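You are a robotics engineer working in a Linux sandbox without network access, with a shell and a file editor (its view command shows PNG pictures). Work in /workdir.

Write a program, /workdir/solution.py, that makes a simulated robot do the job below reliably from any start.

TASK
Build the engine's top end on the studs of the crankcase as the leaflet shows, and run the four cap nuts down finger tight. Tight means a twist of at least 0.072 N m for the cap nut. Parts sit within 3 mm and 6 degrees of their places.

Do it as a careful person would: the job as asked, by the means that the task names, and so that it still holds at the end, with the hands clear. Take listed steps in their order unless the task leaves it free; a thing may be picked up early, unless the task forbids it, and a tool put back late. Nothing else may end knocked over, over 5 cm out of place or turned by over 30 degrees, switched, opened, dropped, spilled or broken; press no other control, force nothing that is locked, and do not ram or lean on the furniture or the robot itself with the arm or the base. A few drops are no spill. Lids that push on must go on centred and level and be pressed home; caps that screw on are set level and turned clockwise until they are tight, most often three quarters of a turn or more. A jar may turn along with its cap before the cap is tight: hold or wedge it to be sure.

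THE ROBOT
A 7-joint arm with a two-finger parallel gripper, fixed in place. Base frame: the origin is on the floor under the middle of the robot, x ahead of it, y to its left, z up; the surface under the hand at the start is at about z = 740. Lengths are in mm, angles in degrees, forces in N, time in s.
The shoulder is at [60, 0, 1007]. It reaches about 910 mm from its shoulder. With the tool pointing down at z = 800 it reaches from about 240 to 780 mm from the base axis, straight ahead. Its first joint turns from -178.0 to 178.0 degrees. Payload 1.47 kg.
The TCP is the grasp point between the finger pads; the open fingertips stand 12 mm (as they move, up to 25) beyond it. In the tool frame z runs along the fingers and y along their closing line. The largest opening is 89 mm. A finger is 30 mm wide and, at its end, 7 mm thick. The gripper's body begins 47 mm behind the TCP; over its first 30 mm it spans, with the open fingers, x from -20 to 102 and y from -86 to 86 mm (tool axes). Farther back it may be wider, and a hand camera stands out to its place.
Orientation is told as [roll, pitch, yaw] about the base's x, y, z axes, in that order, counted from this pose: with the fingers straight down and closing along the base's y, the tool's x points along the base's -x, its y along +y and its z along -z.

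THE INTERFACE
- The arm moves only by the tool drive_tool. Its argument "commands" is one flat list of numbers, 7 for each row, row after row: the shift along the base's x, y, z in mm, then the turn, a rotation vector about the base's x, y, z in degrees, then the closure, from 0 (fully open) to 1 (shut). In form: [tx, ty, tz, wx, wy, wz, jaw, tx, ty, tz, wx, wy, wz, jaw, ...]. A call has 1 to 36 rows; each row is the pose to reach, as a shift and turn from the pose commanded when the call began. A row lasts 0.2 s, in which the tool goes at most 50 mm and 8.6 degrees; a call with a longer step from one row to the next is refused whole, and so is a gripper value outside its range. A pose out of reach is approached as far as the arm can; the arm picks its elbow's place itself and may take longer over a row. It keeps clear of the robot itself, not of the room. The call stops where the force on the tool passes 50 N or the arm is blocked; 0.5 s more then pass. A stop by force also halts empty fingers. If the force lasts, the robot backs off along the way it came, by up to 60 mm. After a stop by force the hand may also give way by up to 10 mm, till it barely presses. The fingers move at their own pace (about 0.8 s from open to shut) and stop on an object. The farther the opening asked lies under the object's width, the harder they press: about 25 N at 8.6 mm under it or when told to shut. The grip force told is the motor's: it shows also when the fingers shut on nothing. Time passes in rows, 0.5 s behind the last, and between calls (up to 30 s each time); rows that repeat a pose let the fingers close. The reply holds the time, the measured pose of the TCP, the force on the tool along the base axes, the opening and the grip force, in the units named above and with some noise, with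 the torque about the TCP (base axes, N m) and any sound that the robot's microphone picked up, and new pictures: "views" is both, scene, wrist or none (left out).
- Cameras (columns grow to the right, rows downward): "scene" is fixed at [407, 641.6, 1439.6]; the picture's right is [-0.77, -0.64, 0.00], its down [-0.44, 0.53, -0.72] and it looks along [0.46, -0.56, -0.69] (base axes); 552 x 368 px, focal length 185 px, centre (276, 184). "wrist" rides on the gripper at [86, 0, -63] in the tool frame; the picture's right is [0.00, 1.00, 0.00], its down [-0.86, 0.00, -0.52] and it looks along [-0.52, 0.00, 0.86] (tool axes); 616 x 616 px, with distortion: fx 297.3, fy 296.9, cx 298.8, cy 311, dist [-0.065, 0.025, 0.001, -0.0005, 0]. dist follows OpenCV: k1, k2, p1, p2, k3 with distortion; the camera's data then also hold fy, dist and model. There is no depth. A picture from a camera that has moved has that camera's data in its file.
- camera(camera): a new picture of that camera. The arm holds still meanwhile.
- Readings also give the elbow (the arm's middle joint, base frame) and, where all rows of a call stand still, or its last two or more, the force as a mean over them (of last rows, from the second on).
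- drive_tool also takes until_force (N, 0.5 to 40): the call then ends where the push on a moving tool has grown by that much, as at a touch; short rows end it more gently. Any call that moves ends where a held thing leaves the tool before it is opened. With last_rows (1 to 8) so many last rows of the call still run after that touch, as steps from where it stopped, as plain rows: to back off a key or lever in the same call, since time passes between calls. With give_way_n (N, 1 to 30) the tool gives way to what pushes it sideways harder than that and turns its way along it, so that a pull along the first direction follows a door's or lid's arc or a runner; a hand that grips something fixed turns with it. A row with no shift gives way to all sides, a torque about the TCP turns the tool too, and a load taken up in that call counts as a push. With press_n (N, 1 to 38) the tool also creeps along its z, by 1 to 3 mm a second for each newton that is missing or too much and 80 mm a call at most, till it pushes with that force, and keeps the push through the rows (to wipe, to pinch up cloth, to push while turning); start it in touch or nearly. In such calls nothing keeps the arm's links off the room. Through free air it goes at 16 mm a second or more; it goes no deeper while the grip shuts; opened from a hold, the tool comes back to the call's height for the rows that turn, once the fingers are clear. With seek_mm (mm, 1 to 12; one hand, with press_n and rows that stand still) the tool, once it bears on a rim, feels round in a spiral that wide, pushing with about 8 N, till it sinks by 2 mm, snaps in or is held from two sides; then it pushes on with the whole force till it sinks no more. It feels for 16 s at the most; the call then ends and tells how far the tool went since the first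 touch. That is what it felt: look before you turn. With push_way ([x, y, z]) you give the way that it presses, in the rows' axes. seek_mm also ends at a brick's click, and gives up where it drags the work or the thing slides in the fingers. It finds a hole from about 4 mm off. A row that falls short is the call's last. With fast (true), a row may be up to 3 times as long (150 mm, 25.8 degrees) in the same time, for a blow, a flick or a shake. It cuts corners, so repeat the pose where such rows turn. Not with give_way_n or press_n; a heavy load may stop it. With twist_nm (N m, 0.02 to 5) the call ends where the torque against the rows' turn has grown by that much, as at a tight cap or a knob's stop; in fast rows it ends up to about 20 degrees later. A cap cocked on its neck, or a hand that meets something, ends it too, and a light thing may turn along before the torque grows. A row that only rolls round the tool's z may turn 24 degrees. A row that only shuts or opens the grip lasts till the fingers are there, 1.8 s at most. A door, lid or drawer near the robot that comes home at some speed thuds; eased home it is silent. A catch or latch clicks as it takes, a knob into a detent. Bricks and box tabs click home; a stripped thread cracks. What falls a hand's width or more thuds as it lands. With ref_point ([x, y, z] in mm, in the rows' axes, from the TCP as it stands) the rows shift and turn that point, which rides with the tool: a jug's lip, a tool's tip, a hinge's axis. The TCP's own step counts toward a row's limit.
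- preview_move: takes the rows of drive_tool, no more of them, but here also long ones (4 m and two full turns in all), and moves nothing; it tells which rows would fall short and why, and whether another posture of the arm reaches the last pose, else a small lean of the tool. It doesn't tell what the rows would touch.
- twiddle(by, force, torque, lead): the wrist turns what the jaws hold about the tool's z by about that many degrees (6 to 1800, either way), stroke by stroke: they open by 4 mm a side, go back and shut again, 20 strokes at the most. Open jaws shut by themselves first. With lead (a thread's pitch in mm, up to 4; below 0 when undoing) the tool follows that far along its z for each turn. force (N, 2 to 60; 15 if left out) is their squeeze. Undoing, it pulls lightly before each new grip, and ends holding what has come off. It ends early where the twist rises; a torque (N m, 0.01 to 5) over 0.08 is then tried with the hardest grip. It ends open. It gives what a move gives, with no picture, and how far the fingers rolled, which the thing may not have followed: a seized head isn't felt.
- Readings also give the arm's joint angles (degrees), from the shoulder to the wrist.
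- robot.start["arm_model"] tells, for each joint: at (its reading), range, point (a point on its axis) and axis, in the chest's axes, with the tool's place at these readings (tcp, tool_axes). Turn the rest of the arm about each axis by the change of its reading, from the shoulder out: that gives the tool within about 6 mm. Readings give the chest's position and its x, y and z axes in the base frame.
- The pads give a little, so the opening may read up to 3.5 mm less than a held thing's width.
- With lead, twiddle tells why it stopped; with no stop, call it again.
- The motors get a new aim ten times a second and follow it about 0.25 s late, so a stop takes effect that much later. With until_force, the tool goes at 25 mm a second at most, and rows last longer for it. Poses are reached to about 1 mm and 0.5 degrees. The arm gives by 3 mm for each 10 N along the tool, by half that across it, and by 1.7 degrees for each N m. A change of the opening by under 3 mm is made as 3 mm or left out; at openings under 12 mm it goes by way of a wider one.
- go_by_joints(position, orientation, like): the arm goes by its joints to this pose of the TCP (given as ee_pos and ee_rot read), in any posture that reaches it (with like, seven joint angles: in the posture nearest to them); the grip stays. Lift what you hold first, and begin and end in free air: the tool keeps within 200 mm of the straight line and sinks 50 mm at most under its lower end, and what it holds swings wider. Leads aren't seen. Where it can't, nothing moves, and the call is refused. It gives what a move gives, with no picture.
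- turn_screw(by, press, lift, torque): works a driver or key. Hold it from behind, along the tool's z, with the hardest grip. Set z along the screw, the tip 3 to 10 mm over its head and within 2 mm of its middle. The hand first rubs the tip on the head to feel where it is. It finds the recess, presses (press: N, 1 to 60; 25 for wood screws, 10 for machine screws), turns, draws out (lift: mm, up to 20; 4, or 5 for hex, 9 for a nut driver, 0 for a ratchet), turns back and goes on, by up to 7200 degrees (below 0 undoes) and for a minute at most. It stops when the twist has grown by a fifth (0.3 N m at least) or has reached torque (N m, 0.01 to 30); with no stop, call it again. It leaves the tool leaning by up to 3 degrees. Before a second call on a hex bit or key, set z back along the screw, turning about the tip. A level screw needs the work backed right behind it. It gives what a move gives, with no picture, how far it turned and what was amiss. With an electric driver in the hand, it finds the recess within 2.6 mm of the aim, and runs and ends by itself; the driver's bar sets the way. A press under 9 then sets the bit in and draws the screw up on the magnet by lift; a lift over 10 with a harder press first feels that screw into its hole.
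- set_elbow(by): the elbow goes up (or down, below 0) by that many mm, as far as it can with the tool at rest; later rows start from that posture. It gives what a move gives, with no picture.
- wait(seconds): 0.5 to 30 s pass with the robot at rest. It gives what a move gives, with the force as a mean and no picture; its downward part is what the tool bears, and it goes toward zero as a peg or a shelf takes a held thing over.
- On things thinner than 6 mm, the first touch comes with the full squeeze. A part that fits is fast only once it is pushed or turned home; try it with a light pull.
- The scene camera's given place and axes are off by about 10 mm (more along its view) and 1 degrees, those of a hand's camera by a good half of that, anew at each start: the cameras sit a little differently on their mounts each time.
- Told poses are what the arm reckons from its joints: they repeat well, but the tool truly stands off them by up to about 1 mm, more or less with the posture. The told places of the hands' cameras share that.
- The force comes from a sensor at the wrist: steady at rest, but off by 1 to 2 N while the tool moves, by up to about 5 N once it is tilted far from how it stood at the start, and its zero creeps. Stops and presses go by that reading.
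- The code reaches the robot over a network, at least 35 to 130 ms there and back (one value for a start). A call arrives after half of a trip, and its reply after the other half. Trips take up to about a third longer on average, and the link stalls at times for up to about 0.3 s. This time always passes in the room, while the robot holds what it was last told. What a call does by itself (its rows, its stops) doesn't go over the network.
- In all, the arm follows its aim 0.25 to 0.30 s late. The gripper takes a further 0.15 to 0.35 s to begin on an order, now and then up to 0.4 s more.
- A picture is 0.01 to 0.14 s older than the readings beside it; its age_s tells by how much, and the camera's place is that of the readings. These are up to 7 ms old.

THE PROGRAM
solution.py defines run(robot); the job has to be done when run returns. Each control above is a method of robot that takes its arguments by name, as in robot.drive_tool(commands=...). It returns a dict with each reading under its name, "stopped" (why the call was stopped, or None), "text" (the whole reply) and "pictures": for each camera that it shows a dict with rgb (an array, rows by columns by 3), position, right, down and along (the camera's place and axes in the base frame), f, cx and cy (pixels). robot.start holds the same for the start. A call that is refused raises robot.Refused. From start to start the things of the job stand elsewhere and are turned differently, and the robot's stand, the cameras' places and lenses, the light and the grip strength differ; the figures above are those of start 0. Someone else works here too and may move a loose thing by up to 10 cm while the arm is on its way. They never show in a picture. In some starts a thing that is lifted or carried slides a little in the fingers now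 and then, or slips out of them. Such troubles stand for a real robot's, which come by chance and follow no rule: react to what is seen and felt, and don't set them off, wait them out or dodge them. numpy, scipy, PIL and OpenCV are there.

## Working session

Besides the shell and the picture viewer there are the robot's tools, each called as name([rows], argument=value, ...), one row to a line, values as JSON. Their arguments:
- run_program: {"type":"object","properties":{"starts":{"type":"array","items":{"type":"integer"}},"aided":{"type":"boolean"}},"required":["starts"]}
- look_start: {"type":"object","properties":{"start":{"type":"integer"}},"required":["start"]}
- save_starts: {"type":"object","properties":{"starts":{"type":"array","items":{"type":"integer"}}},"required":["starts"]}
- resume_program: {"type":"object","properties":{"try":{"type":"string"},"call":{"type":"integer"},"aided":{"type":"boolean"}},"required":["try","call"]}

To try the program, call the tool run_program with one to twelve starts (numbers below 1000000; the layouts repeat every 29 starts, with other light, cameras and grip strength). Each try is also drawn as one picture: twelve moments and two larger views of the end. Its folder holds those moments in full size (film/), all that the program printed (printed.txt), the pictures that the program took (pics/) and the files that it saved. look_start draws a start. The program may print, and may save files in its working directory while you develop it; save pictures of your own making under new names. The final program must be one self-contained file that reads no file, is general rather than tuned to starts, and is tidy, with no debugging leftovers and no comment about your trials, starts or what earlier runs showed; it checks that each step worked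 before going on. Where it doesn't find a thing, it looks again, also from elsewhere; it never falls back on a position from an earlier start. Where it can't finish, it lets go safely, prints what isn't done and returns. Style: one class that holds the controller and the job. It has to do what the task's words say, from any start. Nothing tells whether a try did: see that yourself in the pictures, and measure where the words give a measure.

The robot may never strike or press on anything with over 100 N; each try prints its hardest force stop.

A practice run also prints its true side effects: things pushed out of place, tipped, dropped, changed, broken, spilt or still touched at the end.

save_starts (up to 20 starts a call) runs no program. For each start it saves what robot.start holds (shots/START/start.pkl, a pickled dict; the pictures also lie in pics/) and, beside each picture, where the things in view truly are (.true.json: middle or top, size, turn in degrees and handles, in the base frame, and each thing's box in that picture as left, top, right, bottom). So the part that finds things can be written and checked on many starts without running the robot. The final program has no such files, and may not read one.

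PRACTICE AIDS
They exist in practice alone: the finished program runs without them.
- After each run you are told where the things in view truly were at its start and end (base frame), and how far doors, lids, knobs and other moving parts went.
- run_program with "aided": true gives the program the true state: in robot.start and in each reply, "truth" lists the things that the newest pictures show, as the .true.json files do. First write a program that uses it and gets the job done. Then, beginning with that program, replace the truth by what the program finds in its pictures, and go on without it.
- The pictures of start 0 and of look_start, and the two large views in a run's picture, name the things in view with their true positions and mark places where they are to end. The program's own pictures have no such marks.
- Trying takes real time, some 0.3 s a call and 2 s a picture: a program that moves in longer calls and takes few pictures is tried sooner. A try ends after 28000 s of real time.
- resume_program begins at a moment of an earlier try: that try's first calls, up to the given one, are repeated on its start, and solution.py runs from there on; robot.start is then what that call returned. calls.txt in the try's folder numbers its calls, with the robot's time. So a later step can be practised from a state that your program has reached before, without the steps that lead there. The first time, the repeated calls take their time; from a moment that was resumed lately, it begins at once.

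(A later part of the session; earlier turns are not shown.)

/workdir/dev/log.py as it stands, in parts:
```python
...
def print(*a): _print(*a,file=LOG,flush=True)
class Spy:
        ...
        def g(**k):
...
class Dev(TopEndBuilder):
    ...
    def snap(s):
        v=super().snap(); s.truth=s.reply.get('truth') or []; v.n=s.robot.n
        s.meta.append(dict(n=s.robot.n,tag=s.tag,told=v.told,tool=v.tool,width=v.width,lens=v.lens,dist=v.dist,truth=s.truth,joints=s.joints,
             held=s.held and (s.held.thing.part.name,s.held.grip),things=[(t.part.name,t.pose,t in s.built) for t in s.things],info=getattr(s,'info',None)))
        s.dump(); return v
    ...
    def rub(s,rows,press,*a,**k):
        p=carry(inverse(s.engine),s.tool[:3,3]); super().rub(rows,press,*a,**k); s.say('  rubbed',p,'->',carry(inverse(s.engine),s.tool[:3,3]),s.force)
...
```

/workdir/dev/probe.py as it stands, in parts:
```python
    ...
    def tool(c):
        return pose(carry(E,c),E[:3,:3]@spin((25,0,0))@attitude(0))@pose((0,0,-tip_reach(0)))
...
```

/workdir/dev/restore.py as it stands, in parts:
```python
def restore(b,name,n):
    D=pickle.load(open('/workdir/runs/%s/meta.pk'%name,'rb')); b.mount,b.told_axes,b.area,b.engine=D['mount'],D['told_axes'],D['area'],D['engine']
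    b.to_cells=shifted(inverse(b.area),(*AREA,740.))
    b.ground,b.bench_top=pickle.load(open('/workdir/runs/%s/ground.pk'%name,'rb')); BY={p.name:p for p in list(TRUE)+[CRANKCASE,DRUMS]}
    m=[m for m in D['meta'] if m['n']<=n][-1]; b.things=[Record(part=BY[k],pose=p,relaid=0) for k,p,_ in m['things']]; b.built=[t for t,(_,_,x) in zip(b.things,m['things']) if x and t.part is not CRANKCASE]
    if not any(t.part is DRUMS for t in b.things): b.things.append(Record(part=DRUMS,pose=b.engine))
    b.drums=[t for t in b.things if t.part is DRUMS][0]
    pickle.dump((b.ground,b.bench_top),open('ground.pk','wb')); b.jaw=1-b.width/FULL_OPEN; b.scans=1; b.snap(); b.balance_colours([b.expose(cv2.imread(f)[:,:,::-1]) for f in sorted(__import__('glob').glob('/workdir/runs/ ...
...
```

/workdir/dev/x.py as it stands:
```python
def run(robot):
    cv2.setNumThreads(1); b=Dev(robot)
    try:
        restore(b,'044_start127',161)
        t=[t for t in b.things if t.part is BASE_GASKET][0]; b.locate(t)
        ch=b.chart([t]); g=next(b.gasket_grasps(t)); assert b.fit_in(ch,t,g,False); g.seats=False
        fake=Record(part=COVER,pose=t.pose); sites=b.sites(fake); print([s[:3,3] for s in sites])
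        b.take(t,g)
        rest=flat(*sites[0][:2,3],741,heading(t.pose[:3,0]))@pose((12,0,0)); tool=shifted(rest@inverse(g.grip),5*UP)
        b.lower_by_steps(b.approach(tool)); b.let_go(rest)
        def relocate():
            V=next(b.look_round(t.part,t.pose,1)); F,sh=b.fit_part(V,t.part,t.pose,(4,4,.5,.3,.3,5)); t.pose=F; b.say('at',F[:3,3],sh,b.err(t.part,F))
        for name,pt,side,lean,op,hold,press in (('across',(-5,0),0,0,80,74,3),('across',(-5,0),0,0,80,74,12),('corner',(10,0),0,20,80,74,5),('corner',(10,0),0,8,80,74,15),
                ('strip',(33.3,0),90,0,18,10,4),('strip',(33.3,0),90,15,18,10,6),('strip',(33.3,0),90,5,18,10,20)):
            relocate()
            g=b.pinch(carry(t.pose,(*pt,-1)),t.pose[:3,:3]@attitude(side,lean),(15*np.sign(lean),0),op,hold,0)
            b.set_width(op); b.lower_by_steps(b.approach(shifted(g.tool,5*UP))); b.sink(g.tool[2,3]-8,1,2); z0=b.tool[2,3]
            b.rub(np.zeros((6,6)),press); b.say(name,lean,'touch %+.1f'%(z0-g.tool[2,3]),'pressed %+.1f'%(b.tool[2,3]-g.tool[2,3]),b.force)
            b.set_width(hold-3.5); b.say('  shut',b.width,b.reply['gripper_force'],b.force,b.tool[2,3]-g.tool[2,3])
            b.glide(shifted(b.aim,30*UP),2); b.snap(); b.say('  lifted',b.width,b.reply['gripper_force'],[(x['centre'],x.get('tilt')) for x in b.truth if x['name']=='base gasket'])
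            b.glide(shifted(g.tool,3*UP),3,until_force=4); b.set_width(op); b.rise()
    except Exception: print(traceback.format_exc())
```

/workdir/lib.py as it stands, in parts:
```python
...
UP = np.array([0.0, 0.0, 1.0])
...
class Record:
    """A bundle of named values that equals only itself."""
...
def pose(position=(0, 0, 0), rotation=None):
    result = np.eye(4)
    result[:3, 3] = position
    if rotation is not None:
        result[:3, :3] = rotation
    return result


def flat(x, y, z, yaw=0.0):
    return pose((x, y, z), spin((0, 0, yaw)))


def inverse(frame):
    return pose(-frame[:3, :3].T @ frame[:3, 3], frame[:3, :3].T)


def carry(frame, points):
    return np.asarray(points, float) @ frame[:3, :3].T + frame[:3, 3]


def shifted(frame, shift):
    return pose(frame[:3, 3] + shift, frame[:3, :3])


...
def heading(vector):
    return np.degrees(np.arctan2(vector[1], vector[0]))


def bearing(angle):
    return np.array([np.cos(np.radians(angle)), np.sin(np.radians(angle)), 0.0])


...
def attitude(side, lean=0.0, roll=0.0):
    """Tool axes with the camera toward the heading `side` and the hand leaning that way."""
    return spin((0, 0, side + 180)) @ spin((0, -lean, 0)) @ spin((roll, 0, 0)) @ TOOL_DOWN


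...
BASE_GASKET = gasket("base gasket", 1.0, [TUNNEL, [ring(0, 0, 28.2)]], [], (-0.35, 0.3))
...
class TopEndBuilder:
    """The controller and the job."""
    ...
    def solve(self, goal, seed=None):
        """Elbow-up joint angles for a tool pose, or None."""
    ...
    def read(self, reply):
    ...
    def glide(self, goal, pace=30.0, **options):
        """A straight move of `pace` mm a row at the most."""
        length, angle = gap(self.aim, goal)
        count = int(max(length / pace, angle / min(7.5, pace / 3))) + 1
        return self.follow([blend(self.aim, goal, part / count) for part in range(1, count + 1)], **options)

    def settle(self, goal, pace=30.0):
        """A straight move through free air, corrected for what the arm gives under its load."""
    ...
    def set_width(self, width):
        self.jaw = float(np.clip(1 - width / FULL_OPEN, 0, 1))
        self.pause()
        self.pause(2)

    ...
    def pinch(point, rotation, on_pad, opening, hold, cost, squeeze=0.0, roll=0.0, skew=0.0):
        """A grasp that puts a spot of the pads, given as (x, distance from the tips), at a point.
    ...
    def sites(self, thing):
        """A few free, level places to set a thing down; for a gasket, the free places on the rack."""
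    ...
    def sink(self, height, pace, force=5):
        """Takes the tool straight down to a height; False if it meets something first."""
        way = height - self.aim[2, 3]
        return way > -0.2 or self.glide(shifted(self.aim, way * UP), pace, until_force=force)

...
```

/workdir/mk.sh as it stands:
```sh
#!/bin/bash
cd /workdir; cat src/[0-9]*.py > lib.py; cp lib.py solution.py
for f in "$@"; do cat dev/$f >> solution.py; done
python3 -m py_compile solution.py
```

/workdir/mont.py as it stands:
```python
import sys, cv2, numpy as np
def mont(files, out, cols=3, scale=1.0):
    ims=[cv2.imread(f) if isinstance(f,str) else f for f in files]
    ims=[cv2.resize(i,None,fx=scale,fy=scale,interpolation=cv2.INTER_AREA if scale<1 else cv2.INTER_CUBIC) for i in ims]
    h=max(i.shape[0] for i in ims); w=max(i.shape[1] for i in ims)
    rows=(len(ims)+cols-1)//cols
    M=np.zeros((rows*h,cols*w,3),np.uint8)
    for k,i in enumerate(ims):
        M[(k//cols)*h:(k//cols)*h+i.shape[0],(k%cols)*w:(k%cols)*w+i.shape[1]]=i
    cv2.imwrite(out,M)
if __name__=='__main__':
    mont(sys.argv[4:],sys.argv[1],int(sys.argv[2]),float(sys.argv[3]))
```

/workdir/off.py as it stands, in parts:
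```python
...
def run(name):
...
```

```bash
cd /workdir; python3 - <<'E'
s=open('dev/x.py').read()
s=s.replace("rest=flat(*sites[0][:2,3],741,heading(t.pose[:3,0]))@pose((12,0,0)); tool=shifted(rest@inverse(g.grip),5*UP)",
"rest=flat(*sites[0][:2,3],741,heading(sites[0][:3,3]-b.shoulder)+45)@pose((12,0,0)); tool=shifted(rest@inverse(g.grip),5*UP); print(b.solve(tool))")
s=s.replace("g=b.pinch(carry(t.pose,(*pt,-1)),t.pose[:3,:3]@attitude(side,lean),(15*np.sign(lean),0),op,hold,0)",
"g=b.pinch(carry(t.pose,(*pt,-1)),t.pose[:3,:3]@attitude(-side,lean),(15*np.sign(lean),0),op,hold,0)")
open('dev/x.py','w').write(s)
E
./mk.sh log.py restore.py x.py
```

```text
(no output)
```

resume_program(try="044_start127", call=161, aided=true)

```text
start 127: the program ran to its end; ended at 464 s after 42 calls; force stops 0; side effects: none; picture: runs/047_start127/film.png
truly, at the start (base frame, mm): new cylinder barrel middle [43.0, -480.0, 778.0], turned -139.0 degrees; new cylinder head middle [212.0, -445.0, 766.0], turned -16.0 degrees; finned cam cover middle [322.0, -563.0, 752.0], turned -39.0 degrees; base gasket middle [399.0, -56.0, 753.0], turned -131.0 degrees; fire ring gasket middle [484.0, -128.0, 753.0], turned -131.0 degrees; cover gasket middle [569.0, -201.0, 753.0], turned -131.0 degrees; hollow dowel middle [515.0, -467.0, 748.0], turned -127.0 degrees; hollow dowel middle [398.0, -465.0, 748.0], turned -154.0 degrees; hollow dowel middle [549.0, -416.0, 748.0], turned 78.0 degrees; hollow dowel middle [442.0, -427.0, 748.0], turned 131.0 degrees; new camshaft middle [486.0, -271.0, 755.0], turned -141.0 degrees; cap nut middle [399.0, -47.0, 748.0], turned -100.0 degrees; cap nut middle [555.0, -181.0, 762.0], turned 134.0 degrees;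 cap nut middle [244.0, -303.0, 748.0], turned -138.0 degrees; cap nut middle [511.0, -92.0, 762.0], turned 95.0 degrees
truly, at the end (base frame, mm): new cylinder barrel middle [43.0, -480.0, 778.0], turned -139.0 degrees; new cylinder head middle [212.0, -445.0, 766.0], turned -16.0 degrees; finned cam cover middle [322.0, -563.0, 752.0], turned -39.0 degrees; base gasket middle [585.0, -373.0, 741.0], turned 9.0 degrees; fire ring gasket middle [484.0, -128.0, 753.0], turned -131.0 degrees; cover gasket middle [569.0, -201.0, 753.0], turned -131.0 degrees; hollow dowel middle [515.0, -467.0, 748.0], turned -127.0 degrees; hollow dowel middle [340.0, -300.0, 840.0], turned -93.0 degrees; hollow dowel middle [339.0, -378.0, 840.0], turned -13.0 degrees; hollow dowel middle [473.0, -500.0, 748.0], turned 130.0 degrees; new camshaft middle [486.0, -271.0, 755.0], turned -141.0 degrees; cap nut middle [399.0, -47.0, 748.0], turned -100.0 degrees; cap nut middle [555.0, -181.0, 762.0], turned 134.0 degrees; cap nut middle [511.0, -92.0, 762.0], turned 95.0 degrees; top end leaflet middle [465.0, -693.0, 873.0], turned -136.0 degrees; gasket rest middle [484.0, -129.0, 746.0], turned -131.0 degrees
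```

```bash
cd /workdir; grep -v "^  *#" $(ls -d runs/047*)/log.txt | cut -c1-170
```

```text
 402   locate base gasket [-243, -146, 13] r337 moved 0.2 true-est [-0.1  0.2  0.2] tilt 0/0 yaw -0.5
[array([ 584.6, -373.3,  740. ]), array([ 153.5, -577.2,  740. ])]
 402   take base gasket lean 0 roll 0 open 84 cost 0.4 PARK 
 417   confirm 0.88 [-0.2  0.2  0.1] true-est [-0.1  0.2  0.2] tilt 0/0 yaw -0.5
 430   held w73.8
[ -39.9   -5.9   -0.   125.     8.1   55.6 -128.5]
Traceback (most recent call last):
  File "solution.py", line 2262, in run
    relocate()
    ~~~~~~~~^^
  File "solution.py", line 2259, in relocate
    V=next(b.look_round(t.part,t.pose,1)); F,sh=b.fit_part(V,t.part,t.pose,(4,4,.5,.3,.3,5)); t.pose=F; b.say('at',F[:3,3],sh,b.err(t.part,F))
  File "solution.py", line 1233, in look_round
    views.append(self.look(point, unlike=views))
                 ~~~~~~~~~^^^^^^^^^^^^^^^^^^^^^
  File "solution.py", line 1224, in look
    self.travel(tool)
    ~~~~~~~~~~~^^^^^^
  File "solution.py", line 1141, in travel
    self.untangle()
    ~~~~~~~~~~~~~^^
  File "solution.py", line 1158, in untangle
    self.swing(goal, self.solve(goal))
    ~~~~~~~~~~^^^^^^^^^^^^^^^^^^^^^^^^
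  File "solution.py", line 2201, in swing
    r=super().swing(g,q)
  File "solution.py", line 458, in swing
    self.call("go_by_joints", position=goal[:3, 3].tolist(), orientation=angles.tolist(), like=joints.tolist())
                                                                                               ^^^^^^^^^^^^^
AttributeError: 'NoneType' object has no attribute 'tolist'
```

```bash
cd /workdir; tail -22 runs/047*/moves.txt | cut -c1-220; cat > /tmp/u.py <<'E'
import sys; sys.path.insert(0,'/workdir')
from off import *
b=run('044_start127')
for side in range(-100,101,25):
    for r,z in ((450,440),(400,440),(400,400)):
        goal = pose(b.shoulder * (1, 1, 0) + r * bearing(side) + (b.bench + z) * UP, attitude(side)); q=b.solve(goal); print(side,r,z,None if q is None else q.round(),end=' | ')
    print()
E
python3 /tmp/u.py
```

```text
21 drive_tool 6 {'until_force': 20} t 427.6 [394.4, -61.5, 790.9] [0.1, 0.1, 49.4] F [0.4, 0.0, 0.2] w 73.8 6.1 q [-74.7, -8.4, 66.9, 154.9, 15.8, 29.5, 108.7]
22 drive_tool 4 {} t 429.2 [394.1, -61.1, 815.8] [0.3, 0.0, 49.5] F [0.1, 0.2, -0.4] w 73.8 5.7 q [-68.2, -15.4, 60.5, 153.6, 23.2, 36.7, 102.9]
23 drive_tool 2 {} t 430.2 [393.7, -61.0, 865.5] [0.4, -0.1, 49.5] F [0.2, 0.2, -0.2] w 73.8 5.6 q [-62.3, -25.3, 52.2, 150.5, 26.9, 49.3, 99.1]
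24 drive_tool 4 {} t 431.9 [393.9, -61.1, 965.7] [0.3, -0.1, 49.5] F [0.6, -0.2, 0.0] w 73.8 5.4 q [-60.2, -35.3, 42.6, 140.2, 24.9, 69.5, 97.8]
25 drive_tool 22 {} t 437.0 [586.5, -375.1, 975.4] [-0.5, -1.9, -175.9] F [0.4, -0.3, 0.4] w 73.8 5.4 q [-57.3, 46.1, 42.6, 57.5, -29.6, 87.7, -26.4]
26 drive_tool 1 {} t 437.8 [591.9, -372.6, 982.9] [0.0, -0.3, -170.6] F [0.3, 0.0, 0.3] w 73.8 5.4 q [-58.1, 45.2, 43.8, 58.5, -29.7, 86.3, -31.1]
27 go_by_joints 0 {'position': [591.5132378202707, -372.14148828490744, 983.6143824699394], 'orientation': [0.0, 0.0, -170.42786284674662], 'like': [-40.7837228416226, -4.059305298342507, -0.04654167738216701, 85.6687061
28 drive_tool 5 {} t 442.6 [591.4, -372.5, 859.0] [0.0, 0.1, -170.6] F [0.2, -0.2, 0.1] w 73.8 6.0 q [-2.2, 54.3, -54.0, 73.6, 43.5, 72.9, -65.9]
29 drive_tool 4 {'until_force': 7} t 447.2 [591.6, -372.4, 758.3] [0.0, 0.1, -170.6] F [0.4, 0.0, 0.1] w 73.8 5.8 q [-3.5, 62.0, -49.0, 76.3, 48.4, 63.1, -68.2]
30 drive_tool 1 {} t 448.0 [591.5, -372.1, 758.6] [0.0, 0.1, -170.6] F [0.4, 0.15, 0.35] w 73.8 6.4 q [-3.4, 62.0, -49.0, 76.4, 48.4, 63.1, -68.3]
31 drive_tool 1 {} t 449.1 [591.5, -372.1, 758.6] [0.0, 0.1, -170.6] F [0.42, 0.14, 0.37] w 83.6 0.0 q [-3.4, 62.0, -49.0, 76.4, 48.4, 63.1, -68.3]
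32 drive_tool 2 {} t 450.1 [591.5, -372.1, 758.6] [0.0, 0.1, -170.6] F [0.43, 0.13, 0.39] w 83.6 0.1 q [-3.4, 62.0, -49.0, 76.4, 48.4, 63.1, -68.3]
33 drive_tool 4 {} t 451.6 [591.3, -372.1, 783.8] [0.0, 0.1, -170.6] F [0.5, -0.2, 0.2] w 83.6 0.1 q [-3.0, 59.5, -50.0, 76.5, 46.7, 65.0, -67.6]
34 drive_tool 3 {} t 453.0 [591.1, -372.0, 858.4] [0.0, 0.1, -170.6] F [0.6, -0.1, 0.3] w 83.6 0.1 q [-2.0, 54.3, -54.0, 73.8, 43.6, 72.7, -65.9]
35 drive_tool 1 {} t 454.0 [591.5, -371.9, 882.3] [0.0, 0.1, -170.6] F [0.5, -0.1, 0.0] w 83.6 0.0 q [-2.5, 52.8, -54.4, 71.9, 42.1, 75.3, -65.0]
36 drive_tool 4 {} t 455.4 [626.4, -369.9, 861.2] [0.1, 1.4, -170.6] F [0.4, -0.1, 0.8] w 83.6 0.0 q [-6.4, 57.8, -50.5, 63.7, 43.5, 75.0, -61.6]
37 set_elbow 0 {'by': 168.54632808016436} t 456.9 [626.7, -369.5, 860.5] [0.1, 1.3, -170.5] F [0.4, 0.1, 0.2] w 83.6 0.0 q [-26.5, 47.7, -11.4, 65.6, 10.1, 66.6, -47.6]
38 drive_tool 1 {'views': 'wrist'} t 457.7 [626.3, -369.9, 860.3] [0.1, 1.3, -170.5] F [0.48, 0.02, 0.3] w 83.6 0.2 q [-26.5, 47.7, -11.5, 65.6, 10.2, 66.6, -47.7]
39 drive_tool 1 {} t 459.0 [626.3, -369.3, 885.2] [0.1, 1.3, -170.5] F [0.8, -0.2, 0.3] w 83.6 0.1 q [-26.6, 46.5, -11.6, 63.6, 9.9, 69.8, -47.4]
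40 drive_tool 14 {} t 460.6 [630.5, -414.5, 892.8] [0.4, -1.6, 173.1] F [0.7, -0.1, 0.3] w 83.6 0.0 q [-33.8, 71.1, -12.6, 17.4, 10.7, 93.1, -30.7]
41 drive_tool 15 {} t 461.7 [631.3, -413.2, 892.6] [0.3, -1.7, 172.7] F [0.4, 0.1, 0.3] w 83.6 0.1 q [-33.0, 68.4, -12.7, 22.4, 10.7, 91.0, -30.5]
42 drive_tool 9 {} t 463.7 [587.8, -381.4, 1050.4] [0.5, -1.3, 172.8] F [-0.1, 0.2, 0.4] w 83.6 0.1 q [-34.0, 51.1, -5.2, 26.9, 3.1, 103.1, -29.5]
-100 450 440 [-100.   -1.   -0.   83.    0.   98.    0.] | -100 400 440 [-100.  -11.   -0.   94.    0.   98.    0.] | -100 400 400 [-100.  -13.   -0.  103.    0.   91.    0.] | 
-75 450 440 [-75.  -1.  -0.  83.   0.  98.   0.] | -75 400 440 [-75. -11.  -0.  94.   0.  98.   0.] | -75 400 400 [-75. -13.  -0. 103.   0.  91.   0.] | 
-50 450 440 [-50.  -1.  -0.  83.   0.  98.   0.] | -50 400 440 [-50. -11.  -0.  94.   0.  98.   0.] | -50 400 400 [-50. -13.  -0. 103.   0.  91.   0.] | 
-25 450 440 [-25.  -1.  -0.  83.   0.  98.   0.] | -25 400 440 [-25. -11.  -0.  94.   0.  98.   0.] | -25 400 400 [-25. -13.  -0. 103.   0.  91.   0.] | 
0 450 440 [-0. -1. -0. 83.  0. 98.  0.] | 0 400 440 [ -0. -11.  -0.  94.   0.  98.   0.] | 0 400 400 [ -0. -13.  -0. 103.   0.  91.   0.] | 
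25 450 440 [25. -1. -0. 83.  0. 98.  0.] | 25 400 440 [ 25. -11.  -0.  94.   0.  98.   0.] | 25 400 400 [ 25. -13.  -0. 103.   0.  91.   0.] | 
50 450 440 [50. -1. -0. 83.  0. 98.  0.] | 50 400 440 [ 50. -11.  -0.  94.   0.  98.   0.] | 50 400 400 [ 50. -13.  -0. 103.   0.  91.   0.] | 
75 450 440 [75. -1. -0. 83.  0. 98.  0.] | 75 400 440 [ 75. -11.  -0.  94.   0.  98.   0.] | 75 400 400 [ 75. -13.  -0. 103.   0.  91.   0.] | 
100 450 440 [100.  -1.  -0.  83.   0.  98.   0.] | 100 400 440 [100. -11.  -0.  94.   0.  98.   0.] | 100 400 400 [100. -13.  -0. 103.   0.  91.   0.] | 
```

```bash
cd /workdir; python3 - <<'E'
s=open('dev/restore.py').read()
s=s.replace("    b.to_cells=","    b.arm=TopEndBuilder(Record(start=D['start'])).arm; b.shoulder=b.arm.points[0]\n    b.to_cells=")
open('dev/restore.py','w').write(s)
s=open('dev/x.py').read()
s=s.replace("heading(sites[0][:3,3]-b.shoulder)+45","heading(sites[0][:3,3]-b.shoulder)-45").replace("attitude(-side,lean)","attitude(side,lean)")
open('dev/x.py','w').write(s)
E
./mk.sh log.py restore.py x.py
```

```text
(no output)
```

resume_program(try="044_start127", call=161, aided=true)

```text
start 127: the program ran to its end; ended at 725 s after 190 calls; force stops 0; side effects: none; picture: runs/048_start127/film.png
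truly, at the start (base frame, mm): new cylinder barrel middle [43.0, -480.0, 778.0], turned -139.0 degrees; new cylinder head middle [212.0, -445.0, 766.0], turned -16.0 degrees; finned cam cover middle [322.0, -563.0, 752.0], turned -39.0 degrees; base gasket middle [399.0, -56.0, 753.0], turned -131.0 degrees; fire ring gasket middle [484.0, -128.0, 753.0], turned -131.0 degrees; cover gasket middle [569.0, -201.0, 753.0], turned -131.0 degrees; hollow dowel middle [515.0, -467.0, 748.0], turned -127.0 degrees; hollow dowel middle [398.0, -465.0, 748.0], turned -154.0 degrees; hollow dowel middle [549.0, -416.0, 748.0], turned 78.0 degrees; hollow dowel middle [442.0, -427.0, 748.0], turned 131.0 degrees; new camshaft middle [486.0, -271.0, 755.0], turned -141.0 degrees; cap nut middle [399.0, -47.0, 748.0], turned -100.0 degrees; cap nut middle [555.0, -181.0, 762.0], turned 134.0 degrees; cap nut middle [244.0, -303.0, 748.0], turned -138.0 degrees; cap nut middle [511.0, -92.0, 762.0], turned 95.0 degrees
truly, at the end (base frame, mm): new cylinder barrel middle [43.0, -480.0, 778.0], turned -139.0 degrees; new cylinder head middle [212.0, -445.0, 766.0], turned -16.0 degrees; finned cam cover middle [322.0, -563.0, 752.0], turned -39.0 degrees; base gasket middle [594.0, -368.0, 741.0], turned -79.0 degrees; fire ring gasket middle [484.0, -128.0, 753.0], turned -130.0 degrees; cover gasket middle [569.0, -201.0, 753.0], turned -131.0 degrees; new camshaft middle [486.0, -271.0, 755.0], turned -141.0 degrees; top end leaflet middle [465.0, -693.0, 873.0], turned -136.0 degrees; gasket rest middle [484.0, -129.0, 746.0], turned -131.0 degrees; dowel block middle [238.0, -228.0, 749.0], turned -135.0 degrees
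```

```bash
cd /workdir; grep -v "^  *#" $(ls -d runs/048*)/log.txt | cut -c1-170
```

```text
 394   locate base gasket [-243, -146, 13] r337 moved 0.2 true-est [0.1 0.4 0.2] tilt 0/0 yaw -0.5
[array([ 584.6, -373.3,  740. ]), array([ 153.5, -577.2,  740. ])]
 394   take base gasket lean 0 roll -0 open 84 cost 0.4 PARK 
 410   confirm 0.88 [-0.1 -0.1  0. ] true-est [0.1 0.4 0.2] tilt 0/0 yaw -0.5
 423   held w73.8
[-35.9  49.3  -0.   79.2   0.   51.4  44.6]
 450 at [ 586.8 -385.4  741.6] 0.7767312693041425 true-est [-0.2  0.  -0.1] tilt 0/0 yaw -0.3
 467   rubbed [-145.4  204.4  -84.3] -> [-145.6  204.1  -84.5] [-0.3 -0.   2.6]
 467 across 0 touch -2.1 pressed -2.3 [-0.3 -0.   2.6]
 473   shut 72.1 3.1 [-1.1  0.7  6.9] 0.7546384684161467
 476   lifted 70.7 0.0 [([585.0, -372.0, 741.0], 0)]
 489 at [ 586.8 -384.7  741.5] 0.7880838083666425 true-est [-0.4 -0.2  0. ] tilt 0/0 yaw -0.2
 506   rubbed [-145.8  203.2  -83.9] -> [-146.9  204.2  -85.3] [-2.1  2.   9.9]
 506 across 0 touch -1.6 pressed -3.0 [-2.1  2.   9.9]
 511   shut 70.0 6.7 [-0.7  0.2 13.4] 1.1423472164822215
 514   lifted 70.3 0.1 [([587.0, -370.0, 741.0], 0)]
 526 at [ 589.4 -382.3  741.7] 0.7818095185035883 true-est [ 0.2 -0.3 -0.1] tilt 0/0 yaw 0.3
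 542   rubbed [-145.6  209.7  -80.1] -> [-146.   209.9  -80.6] [-1.1  1.1  4.5]
 542 corner 20 touch -2.0 pressed -2.5 [-1.1  1.1  4.5]
 549   shut 73.5 4.4 [ 0.4 -0.1  6.8] -0.08015235270249832
 552   lifted 70.7 0.1 [([588.0, -369.0, 741.0], 0)]
 566 at [ 589.5 -380.7  741.6] 0.7913087356922238 true-est [ 0.   0.7 -0.1] tilt 0/0 yaw -0.3
 586   rubbed [-149.   204.5  -82.3] -> [-148.8  207.6  -84.2] [-2.4  3.2 12.8]
 586 corner 8 touch -1.9 pressed -3.8 [-2.4  3.2 12.8]
 589   shut 72.8 21.3 [ 0.5 -0.4 16.7] 0.3558816759942829
 592   lifted 70.3 0.4 [([592.0, -365.0, 741.0], 0)]
 606 at [ 594.5 -377.3  741.9] 0.7910071084665697 true-est [-0.  -0.2 -0.3] tilt 0/0 yaw 0.0
 627   rubbed [-135.3  234.8  -74.5] -> [-135.3  235.1  -74.6] [-0.1  0.9  3.5]
 627 strip 0 touch -0.5 pressed -0.6 [-0.1  0.9  3.5]
 634   shut 7.3 0.2 [0.2 0.7 4.4] 0.3471067334193094
 638   lifted 7.3 0.1 [([593.0, -367.0, 741.0], 0)]
 653 at [ 594.8 -379.2  742.1] 0.7030422582681047 true-est [-0.4  0.4 -0.5] tilt 0/1 yaw 0.1
 670   rubbed [-126.7  232.1  -71.4] -> [-126.8  232.5  -71.5] [-1.5  1.4  5.4]
 670 strip 15 touch -0.6 pressed -0.7 [-1.5  1.4  5.4]
 677   shut 8.8 2.9 [0.4 0.1 4.8] -1.1255945889159875
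 679   lifted 7.3 0.1 [([593.0, -367.0, 741.0], 0)]
 693 at [ 594.5 -379.   742. ] 0.7096222612194549 true-est [-0.5  0.7 -0.4] tilt 0/1 yaw 0.1
 709   rubbed [-123.6  229.   -73.4] -> [-123.   229.9  -73.5] [-7.3  5.2 16.5]
 709 strip 5 touch -0.7 pressed -0.8 [-7.3  5.2 16.5]
 712   shut 5.2 0.0 [0.1 0.2 2.2] -0.23183822324631365
 716   lifted 5.6 0.1 [([594.0, -368.0, 741.0], 0)]
```

```bash
cd /workdir; grep -n "views" runs/048*/moves.txt | head -8 | cut -c1-100; cat > dev/x.py <<'E'

def run(robot):
    cv2.setNumThreads(1); b=Dev(robot)
    try:
        restore(b,'044_start127',161)
        t=[t for t in b.things if t.part is BASE_GASKET][0]
        def relocate():
            b.snap(); x=[x for x in b.truth if x['name']=='base gasket']
            if x: x=x[0]; t.pose=flat(*x['centre'][:2],741,x['yaw'])@pose((12.4,0,0))
            return x
        relocate(); p0=t.pose[:3,3]
        for pt,lean,roll,press,sq in ((-12,35,0,2,71),(-12,35,0,8,71),(-12,35,0,20,71),(-12,20,0,20,68),(-12,10,0,8,68),(-12,3,0,8,68),(-12,0,0,25,66),(-12,45,0,5,64),(-12,-35,0,10,70),(-12,20,0,1,72.5),(-12,0,0,1,72.5),(-12,0,1.5,4,71)):
            g=b.pinch(carry(t.pose,(pt,0,-1)),t.pose[:3,:3]@attitude(0,lean,roll),(15*np.sign(lean),0),78,74,0)
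            b.set_width(78); b.glide(shifted(g.tool,20*UP)); b.settle(shifted(g.tool,3*UP),8); b.sink(g.tool[2,3]-8,1,1.5); z0=b.tool[2,3]
            b.rub(np.zeros((6,6)),press); s='%s touch %+.1f F%.1f'%((pt,lean,roll,press,sq),z0-g.tool[2,3],b.force[2])
            b.set_width(sq); s+=' shut %.1f %.1fN F%.1f z%+.1f |'%(b.width,b.reply['gripper_force'],b.force[2],b.tool[2,3]-g.tool[2,3])
            for k in range(5):
                b.glide(shifted(b.aim,2.5*UP),.7); s+=' %.1f/%.1f/%.0f'%(b.tool[2,3]-g.tool[2,3],b.width,b.force[2])
            x=relocate(); print(s,x and (x['centre'],x['tilt']))
            if x and x['centre'][2]>742: b.glide(shifted(g.tool,3*UP),3,until_force=4)
            b.set_width(80); b.glide(shifted(b.aim,30*UP)); relocate()
    except Exception: print(traceback.format_exc())
E
./mk.sh log.py restore.py x.py; head -3 runs/048*/calls.txt; grep -n "wrist" runs/048*/calls.txt | sed -n 1,12p | cut -c1-100 | tail -3
```

```text
1:1 drive_tool 1 {'views': 'wrist'} t 384.9 [330.0, -251.7, 960.0] [0.1, -8.7, -74.7] F [0.32, 0.03,
4:4 drive_tool 1 {'views': 'wrist'} t 389.6 [386.1, -35.0, 873.2] [-0.1, 1.0, -74.7] F [0.35, 0.17, 
6:6 drive_tool 1 {'views': 'wrist'} t 393.8 [420.2, -59.9, 873.3] [-0.3, 1.1, -164.5] F [0.25, 0.07,
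14:14 drive_tool 1 {'views': 'wrist'} t 409.9 [393.6, -61.0, 790.7] [-0.5, -0.2, 49.5] F [0.4, 0.05,
33:33 drive_tool 1 {'views': 'wrist'} t 444.0 [588.3, -415.3, 860.3] [-0.1, 1.1, 99.6] F [0.41, -0.1
36:36 drive_tool 1 {'views': 'wrist'} t 449.9 [556.8, -386.6, 860.6] [0.2, 1.1, 9.6] F [0.46, 0.01, 
74:48 drive_tool 1 {'views': 'wrist'} t 475.6 [586.0, -380.1, 764.1] [0.0, 0.1, 99.3] F [0.58, -0.1,
81:55 drive_tool 1 {'views': 'wrist'} t 484.4 [587.9, -415.5, 859.9] [0.2, 1.3, 99.3] F [0.62, -0.18
1 0.8 s drive_tool
2 4.6 s go_by_joints
3 5.4 s drive_tool
```

resume_program(try="048_start127", call=194, aided=true)

```text
start 127: the program ran to its end; ended at 775 s after 232 calls; force stops 0; side effects: none; picture: runs/049_start127/film.png
truly, at the start (base frame, mm): new cylinder barrel middle [43.0, -480.0, 778.0], turned -139.0 degrees; new cylinder head middle [212.0, -445.0, 766.0], turned -16.0 degrees; finned cam cover middle [322.0, -563.0, 752.0], turned -39.0 degrees; base gasket middle [399.0, -56.0, 753.0], turned -131.0 degrees; fire ring gasket middle [484.0, -128.0, 753.0], turned -131.0 degrees; cover gasket middle [569.0, -201.0, 753.0], turned -131.0 degrees; hollow dowel middle [515.0, -467.0, 748.0], turned -127.0 degrees; hollow dowel middle [398.0, -465.0, 748.0], turned -154.0 degrees; hollow dowel middle [549.0, -416.0, 748.0], turned 78.0 degrees; hollow dowel middle [442.0, -427.0, 748.0], turned 131.0 degrees; new camshaft middle [486.0, -271.0, 755.0], turned -141.0 degrees; cap nut middle [399.0, -47.0, 748.0], turned -100.0 degrees; cap nut middle [555.0, -181.0, 762.0], turned 134.0 degrees; cap nut middle [244.0, -303.0, 748.0], turned -138.0 degrees; cap nut middle [511.0, -92.0, 762.0], turned 95.0 degrees
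truly, at the end (base frame, mm): new cylinder barrel middle [43.0, -480.0, 778.0], turned -139.0 degrees; new cylinder head middle [212.0, -445.0, 766.0], turned -16.0 degrees; finned cam cover middle [322.0, -563.0, 752.0], turned -39.0 degrees; base gasket middle [605.0, -370.0, 741.0], turned -78.0 degrees; fire ring gasket middle [484.0, -128.0, 753.0], turned -130.0 degrees; cover gasket middle [569.0, -201.0, 753.0], turned -131.0 degrees; hollow dowel middle [515.0, -467.0, 748.0], turned -127.0 degrees; new camshaft middle [486.0, -271.0, 755.0], turned -141.0 degrees; cap nut middle [555.0, -181.0, 762.0], turned 134.0 degrees; gasket rest middle [484.0, -129.0, 746.0], turned -131.0 degrees; top end leaflet middle [465.0, -693.0, 873.0], turned -136.0 degrees; dowel block middle [238.0, -228.0, 749.0], turned -135.0 degrees
```

```bash
cd /workdir; sed -n 192,196p runs/048*/calls.txt; grep -v "^  *#" $(ls -d runs/049*)/log.txt | cut -c1-200
```

```text
192 441.5 s drive_tool
193 443.2 s drive_tool
194 444.0 s drive_tool
195 447.7 s drive_tool
196 449.1 s go_by_joints
 465   rubbed [-140.6  206.1  -79.2] -> [-140.7  206.4  -79.3] [-0.2  0.4  1.9]
(-12, 35, 0, 2, 71) touch -2.0 F1.9 shut 71.8 2.4N F5.2 z+0.3 | 0.8/71.0/3 2.1/70.7/0 4.7/70.7/0 7.1/70.7/0 9.7/70.7/0 ([583.0, -373.0, 741.0], 0)
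 495   rubbed [-140.8  202.1  -79.3] -> [-141.   202.5  -79.1] [-2.3  2.3  7.1]
(-12, 35, 0, 8, 71) touch -2.1 F7.1 shut 72.8 19.6N F8.8 z-0.1 | 0.8/70.7/2 2.3/70.7/0 5.2/70.7/0 7.7/70.7/0 9.8/70.7/0 ([587.0, -373.0, 741.0], 0)
 525   rubbed [-141.6  202.3  -78. ] -> [-143.   203.9  -79.8] [-2.8  4.6 16.9]
(-12, 35, 0, 20, 71) touch -0.8 F16.9 shut 75.2 8.7N F22.4 z-1.0 | -0.8/74.9/19 -0.5/74.5/16 -0.2/73.5/11 0.0/72.8/8 0.3/72.1/5 ([584.0, -374.0, 741.0], 0)
 556   rubbed [-152.8  191.   -79.4] -> [-153.8  195.   -82.1] [-2.2  2.8 15.7]
(-12, 20, 0, 20, 68) touch -0.8 F15.7 shut 72.8 20.7N F18.8 z+0.8 | 0.8/73.1/16 0.8/72.8/14 0.7/72.8/12 0.4/73.1/7 2.8/67.9/3 ([593.0, -373.0, 741.0], 0)
 580   rubbed [-163.3  195.1  -80.8] -> [-163.6  195.   -81.3] [-0.6  1.2  6.7]
(-12, 10, 0, 8, 68) touch -0.4 F6.7 shut 72.8 19.9N F9.3 z+1.0 | 1.1/72.4/7 2.2/68.2/2 3.6/67.9/0 6.4/67.9/0 9.6/67.9/-0 ([591.0, -373.0, 741.0], 0)
 606   rubbed [-162.2  191.   -82.7] -> [-162.4  191.   -83.1] [-0.6  1.7  6.8]
(-12, 3, 0, 8, 68) touch -0.7 F6.8 shut 71.0 5.8N F11.7 z+1.7 | 2.1/70.3/8 2.4/69.6/5 2.9/68.9/3 3.1/68.9/1 5.9/68.2/0 ([591.0, -371.0, 741.0], 0)
 634   rubbed [-155.5  201.4  -83.3] -> [-157.4  204.3  -86.8] [-3.8  4.5 19.2]
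(-12, 0, 0, 25, 66) touch -0.6 F19.2 shut 75.6 17.1N F28.5 z-0.7 | 1.0/71.8/25 1.1/70.7/20 0.2/72.4/17 3.1/64.8/16 1.6/68.9/10 ([595.0, -372.0, 741.0], 0)
 664   rubbed [-155.   200.1  -78.9] -> [-155.5  199.6  -79. ] [-0.2  0.9  4.9]
(-12, 45, 0, 5, 64) touch -1.7 F4.9 shut 61.9 0.3N F8.8 z+2.6 | 4.5/64.8/-0 6.8/64.8/0 8.9/64.8/0 12.4/64.8/0 14.0/64.8/0 ([597.0, -371.0, 741.0], 0)
 690   rubbed [-158.2  206.8  -77.6] -> [-158.6  207.6  -78.4] [-1.9  1.9  8.9]
(-12, -35, 0, 10, 70) touch -0.4 F8.9 shut 73.1 20.3N F10.3 z+0.9 | 2.0/70.3/1 3.6/70.3/0 6.1/70.3/-0 8.6/70.3/0 11.1/70.3/-0 ([607.0, -371.0, 741.0], 0)
 717   rubbed [-171.2  205.4  -79. ] -> [-171.3  205.6  -79.1] [0.4 0.2 1.3]
(-12, 20, 0, 1, 72.5) touch -0.4 F1.3 shut 73.5 2.2N F2.9 z+0.4 | 1.6/72.4/1 4.3/72.4/0 6.8/72.4/0 9.0/72.4/0 11.4/72.4/0 ([607.0, -370.0, 741.0], 0)
 739   rubbed [-167.4  210.5  -83.3] -> [-167.3  210.7  -83.4] [ 0.7 -0.1  1.3]
(-12, 0, 0, 1, 72.5) touch -0.6 F1.3 shut 72.8 1.0N F3.4 z+1.1 | 1.9/72.4/1 3.3/72.4/0 7.0/72.4/0 9.0/72.4/0 11.9/72.4/0 ([606.0, -370.0, 741.0], 0)
 761   rubbed [-166.7  211.4  -82.1] -> [-167.1  212.   -82.9] [0.6 0.2 3.3]
(-12, 0, 1.5, 4, 71) touch +1.6 F3.3 shut 71.8 1.9N F5.5 z+2.7 | 2.9/71.8/3 3.1/71.0/2 5.8/70.7/0 7.7/70.7/0 9.8/70.7/0 ([605.0, -370.0, 741.0], 0)
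```

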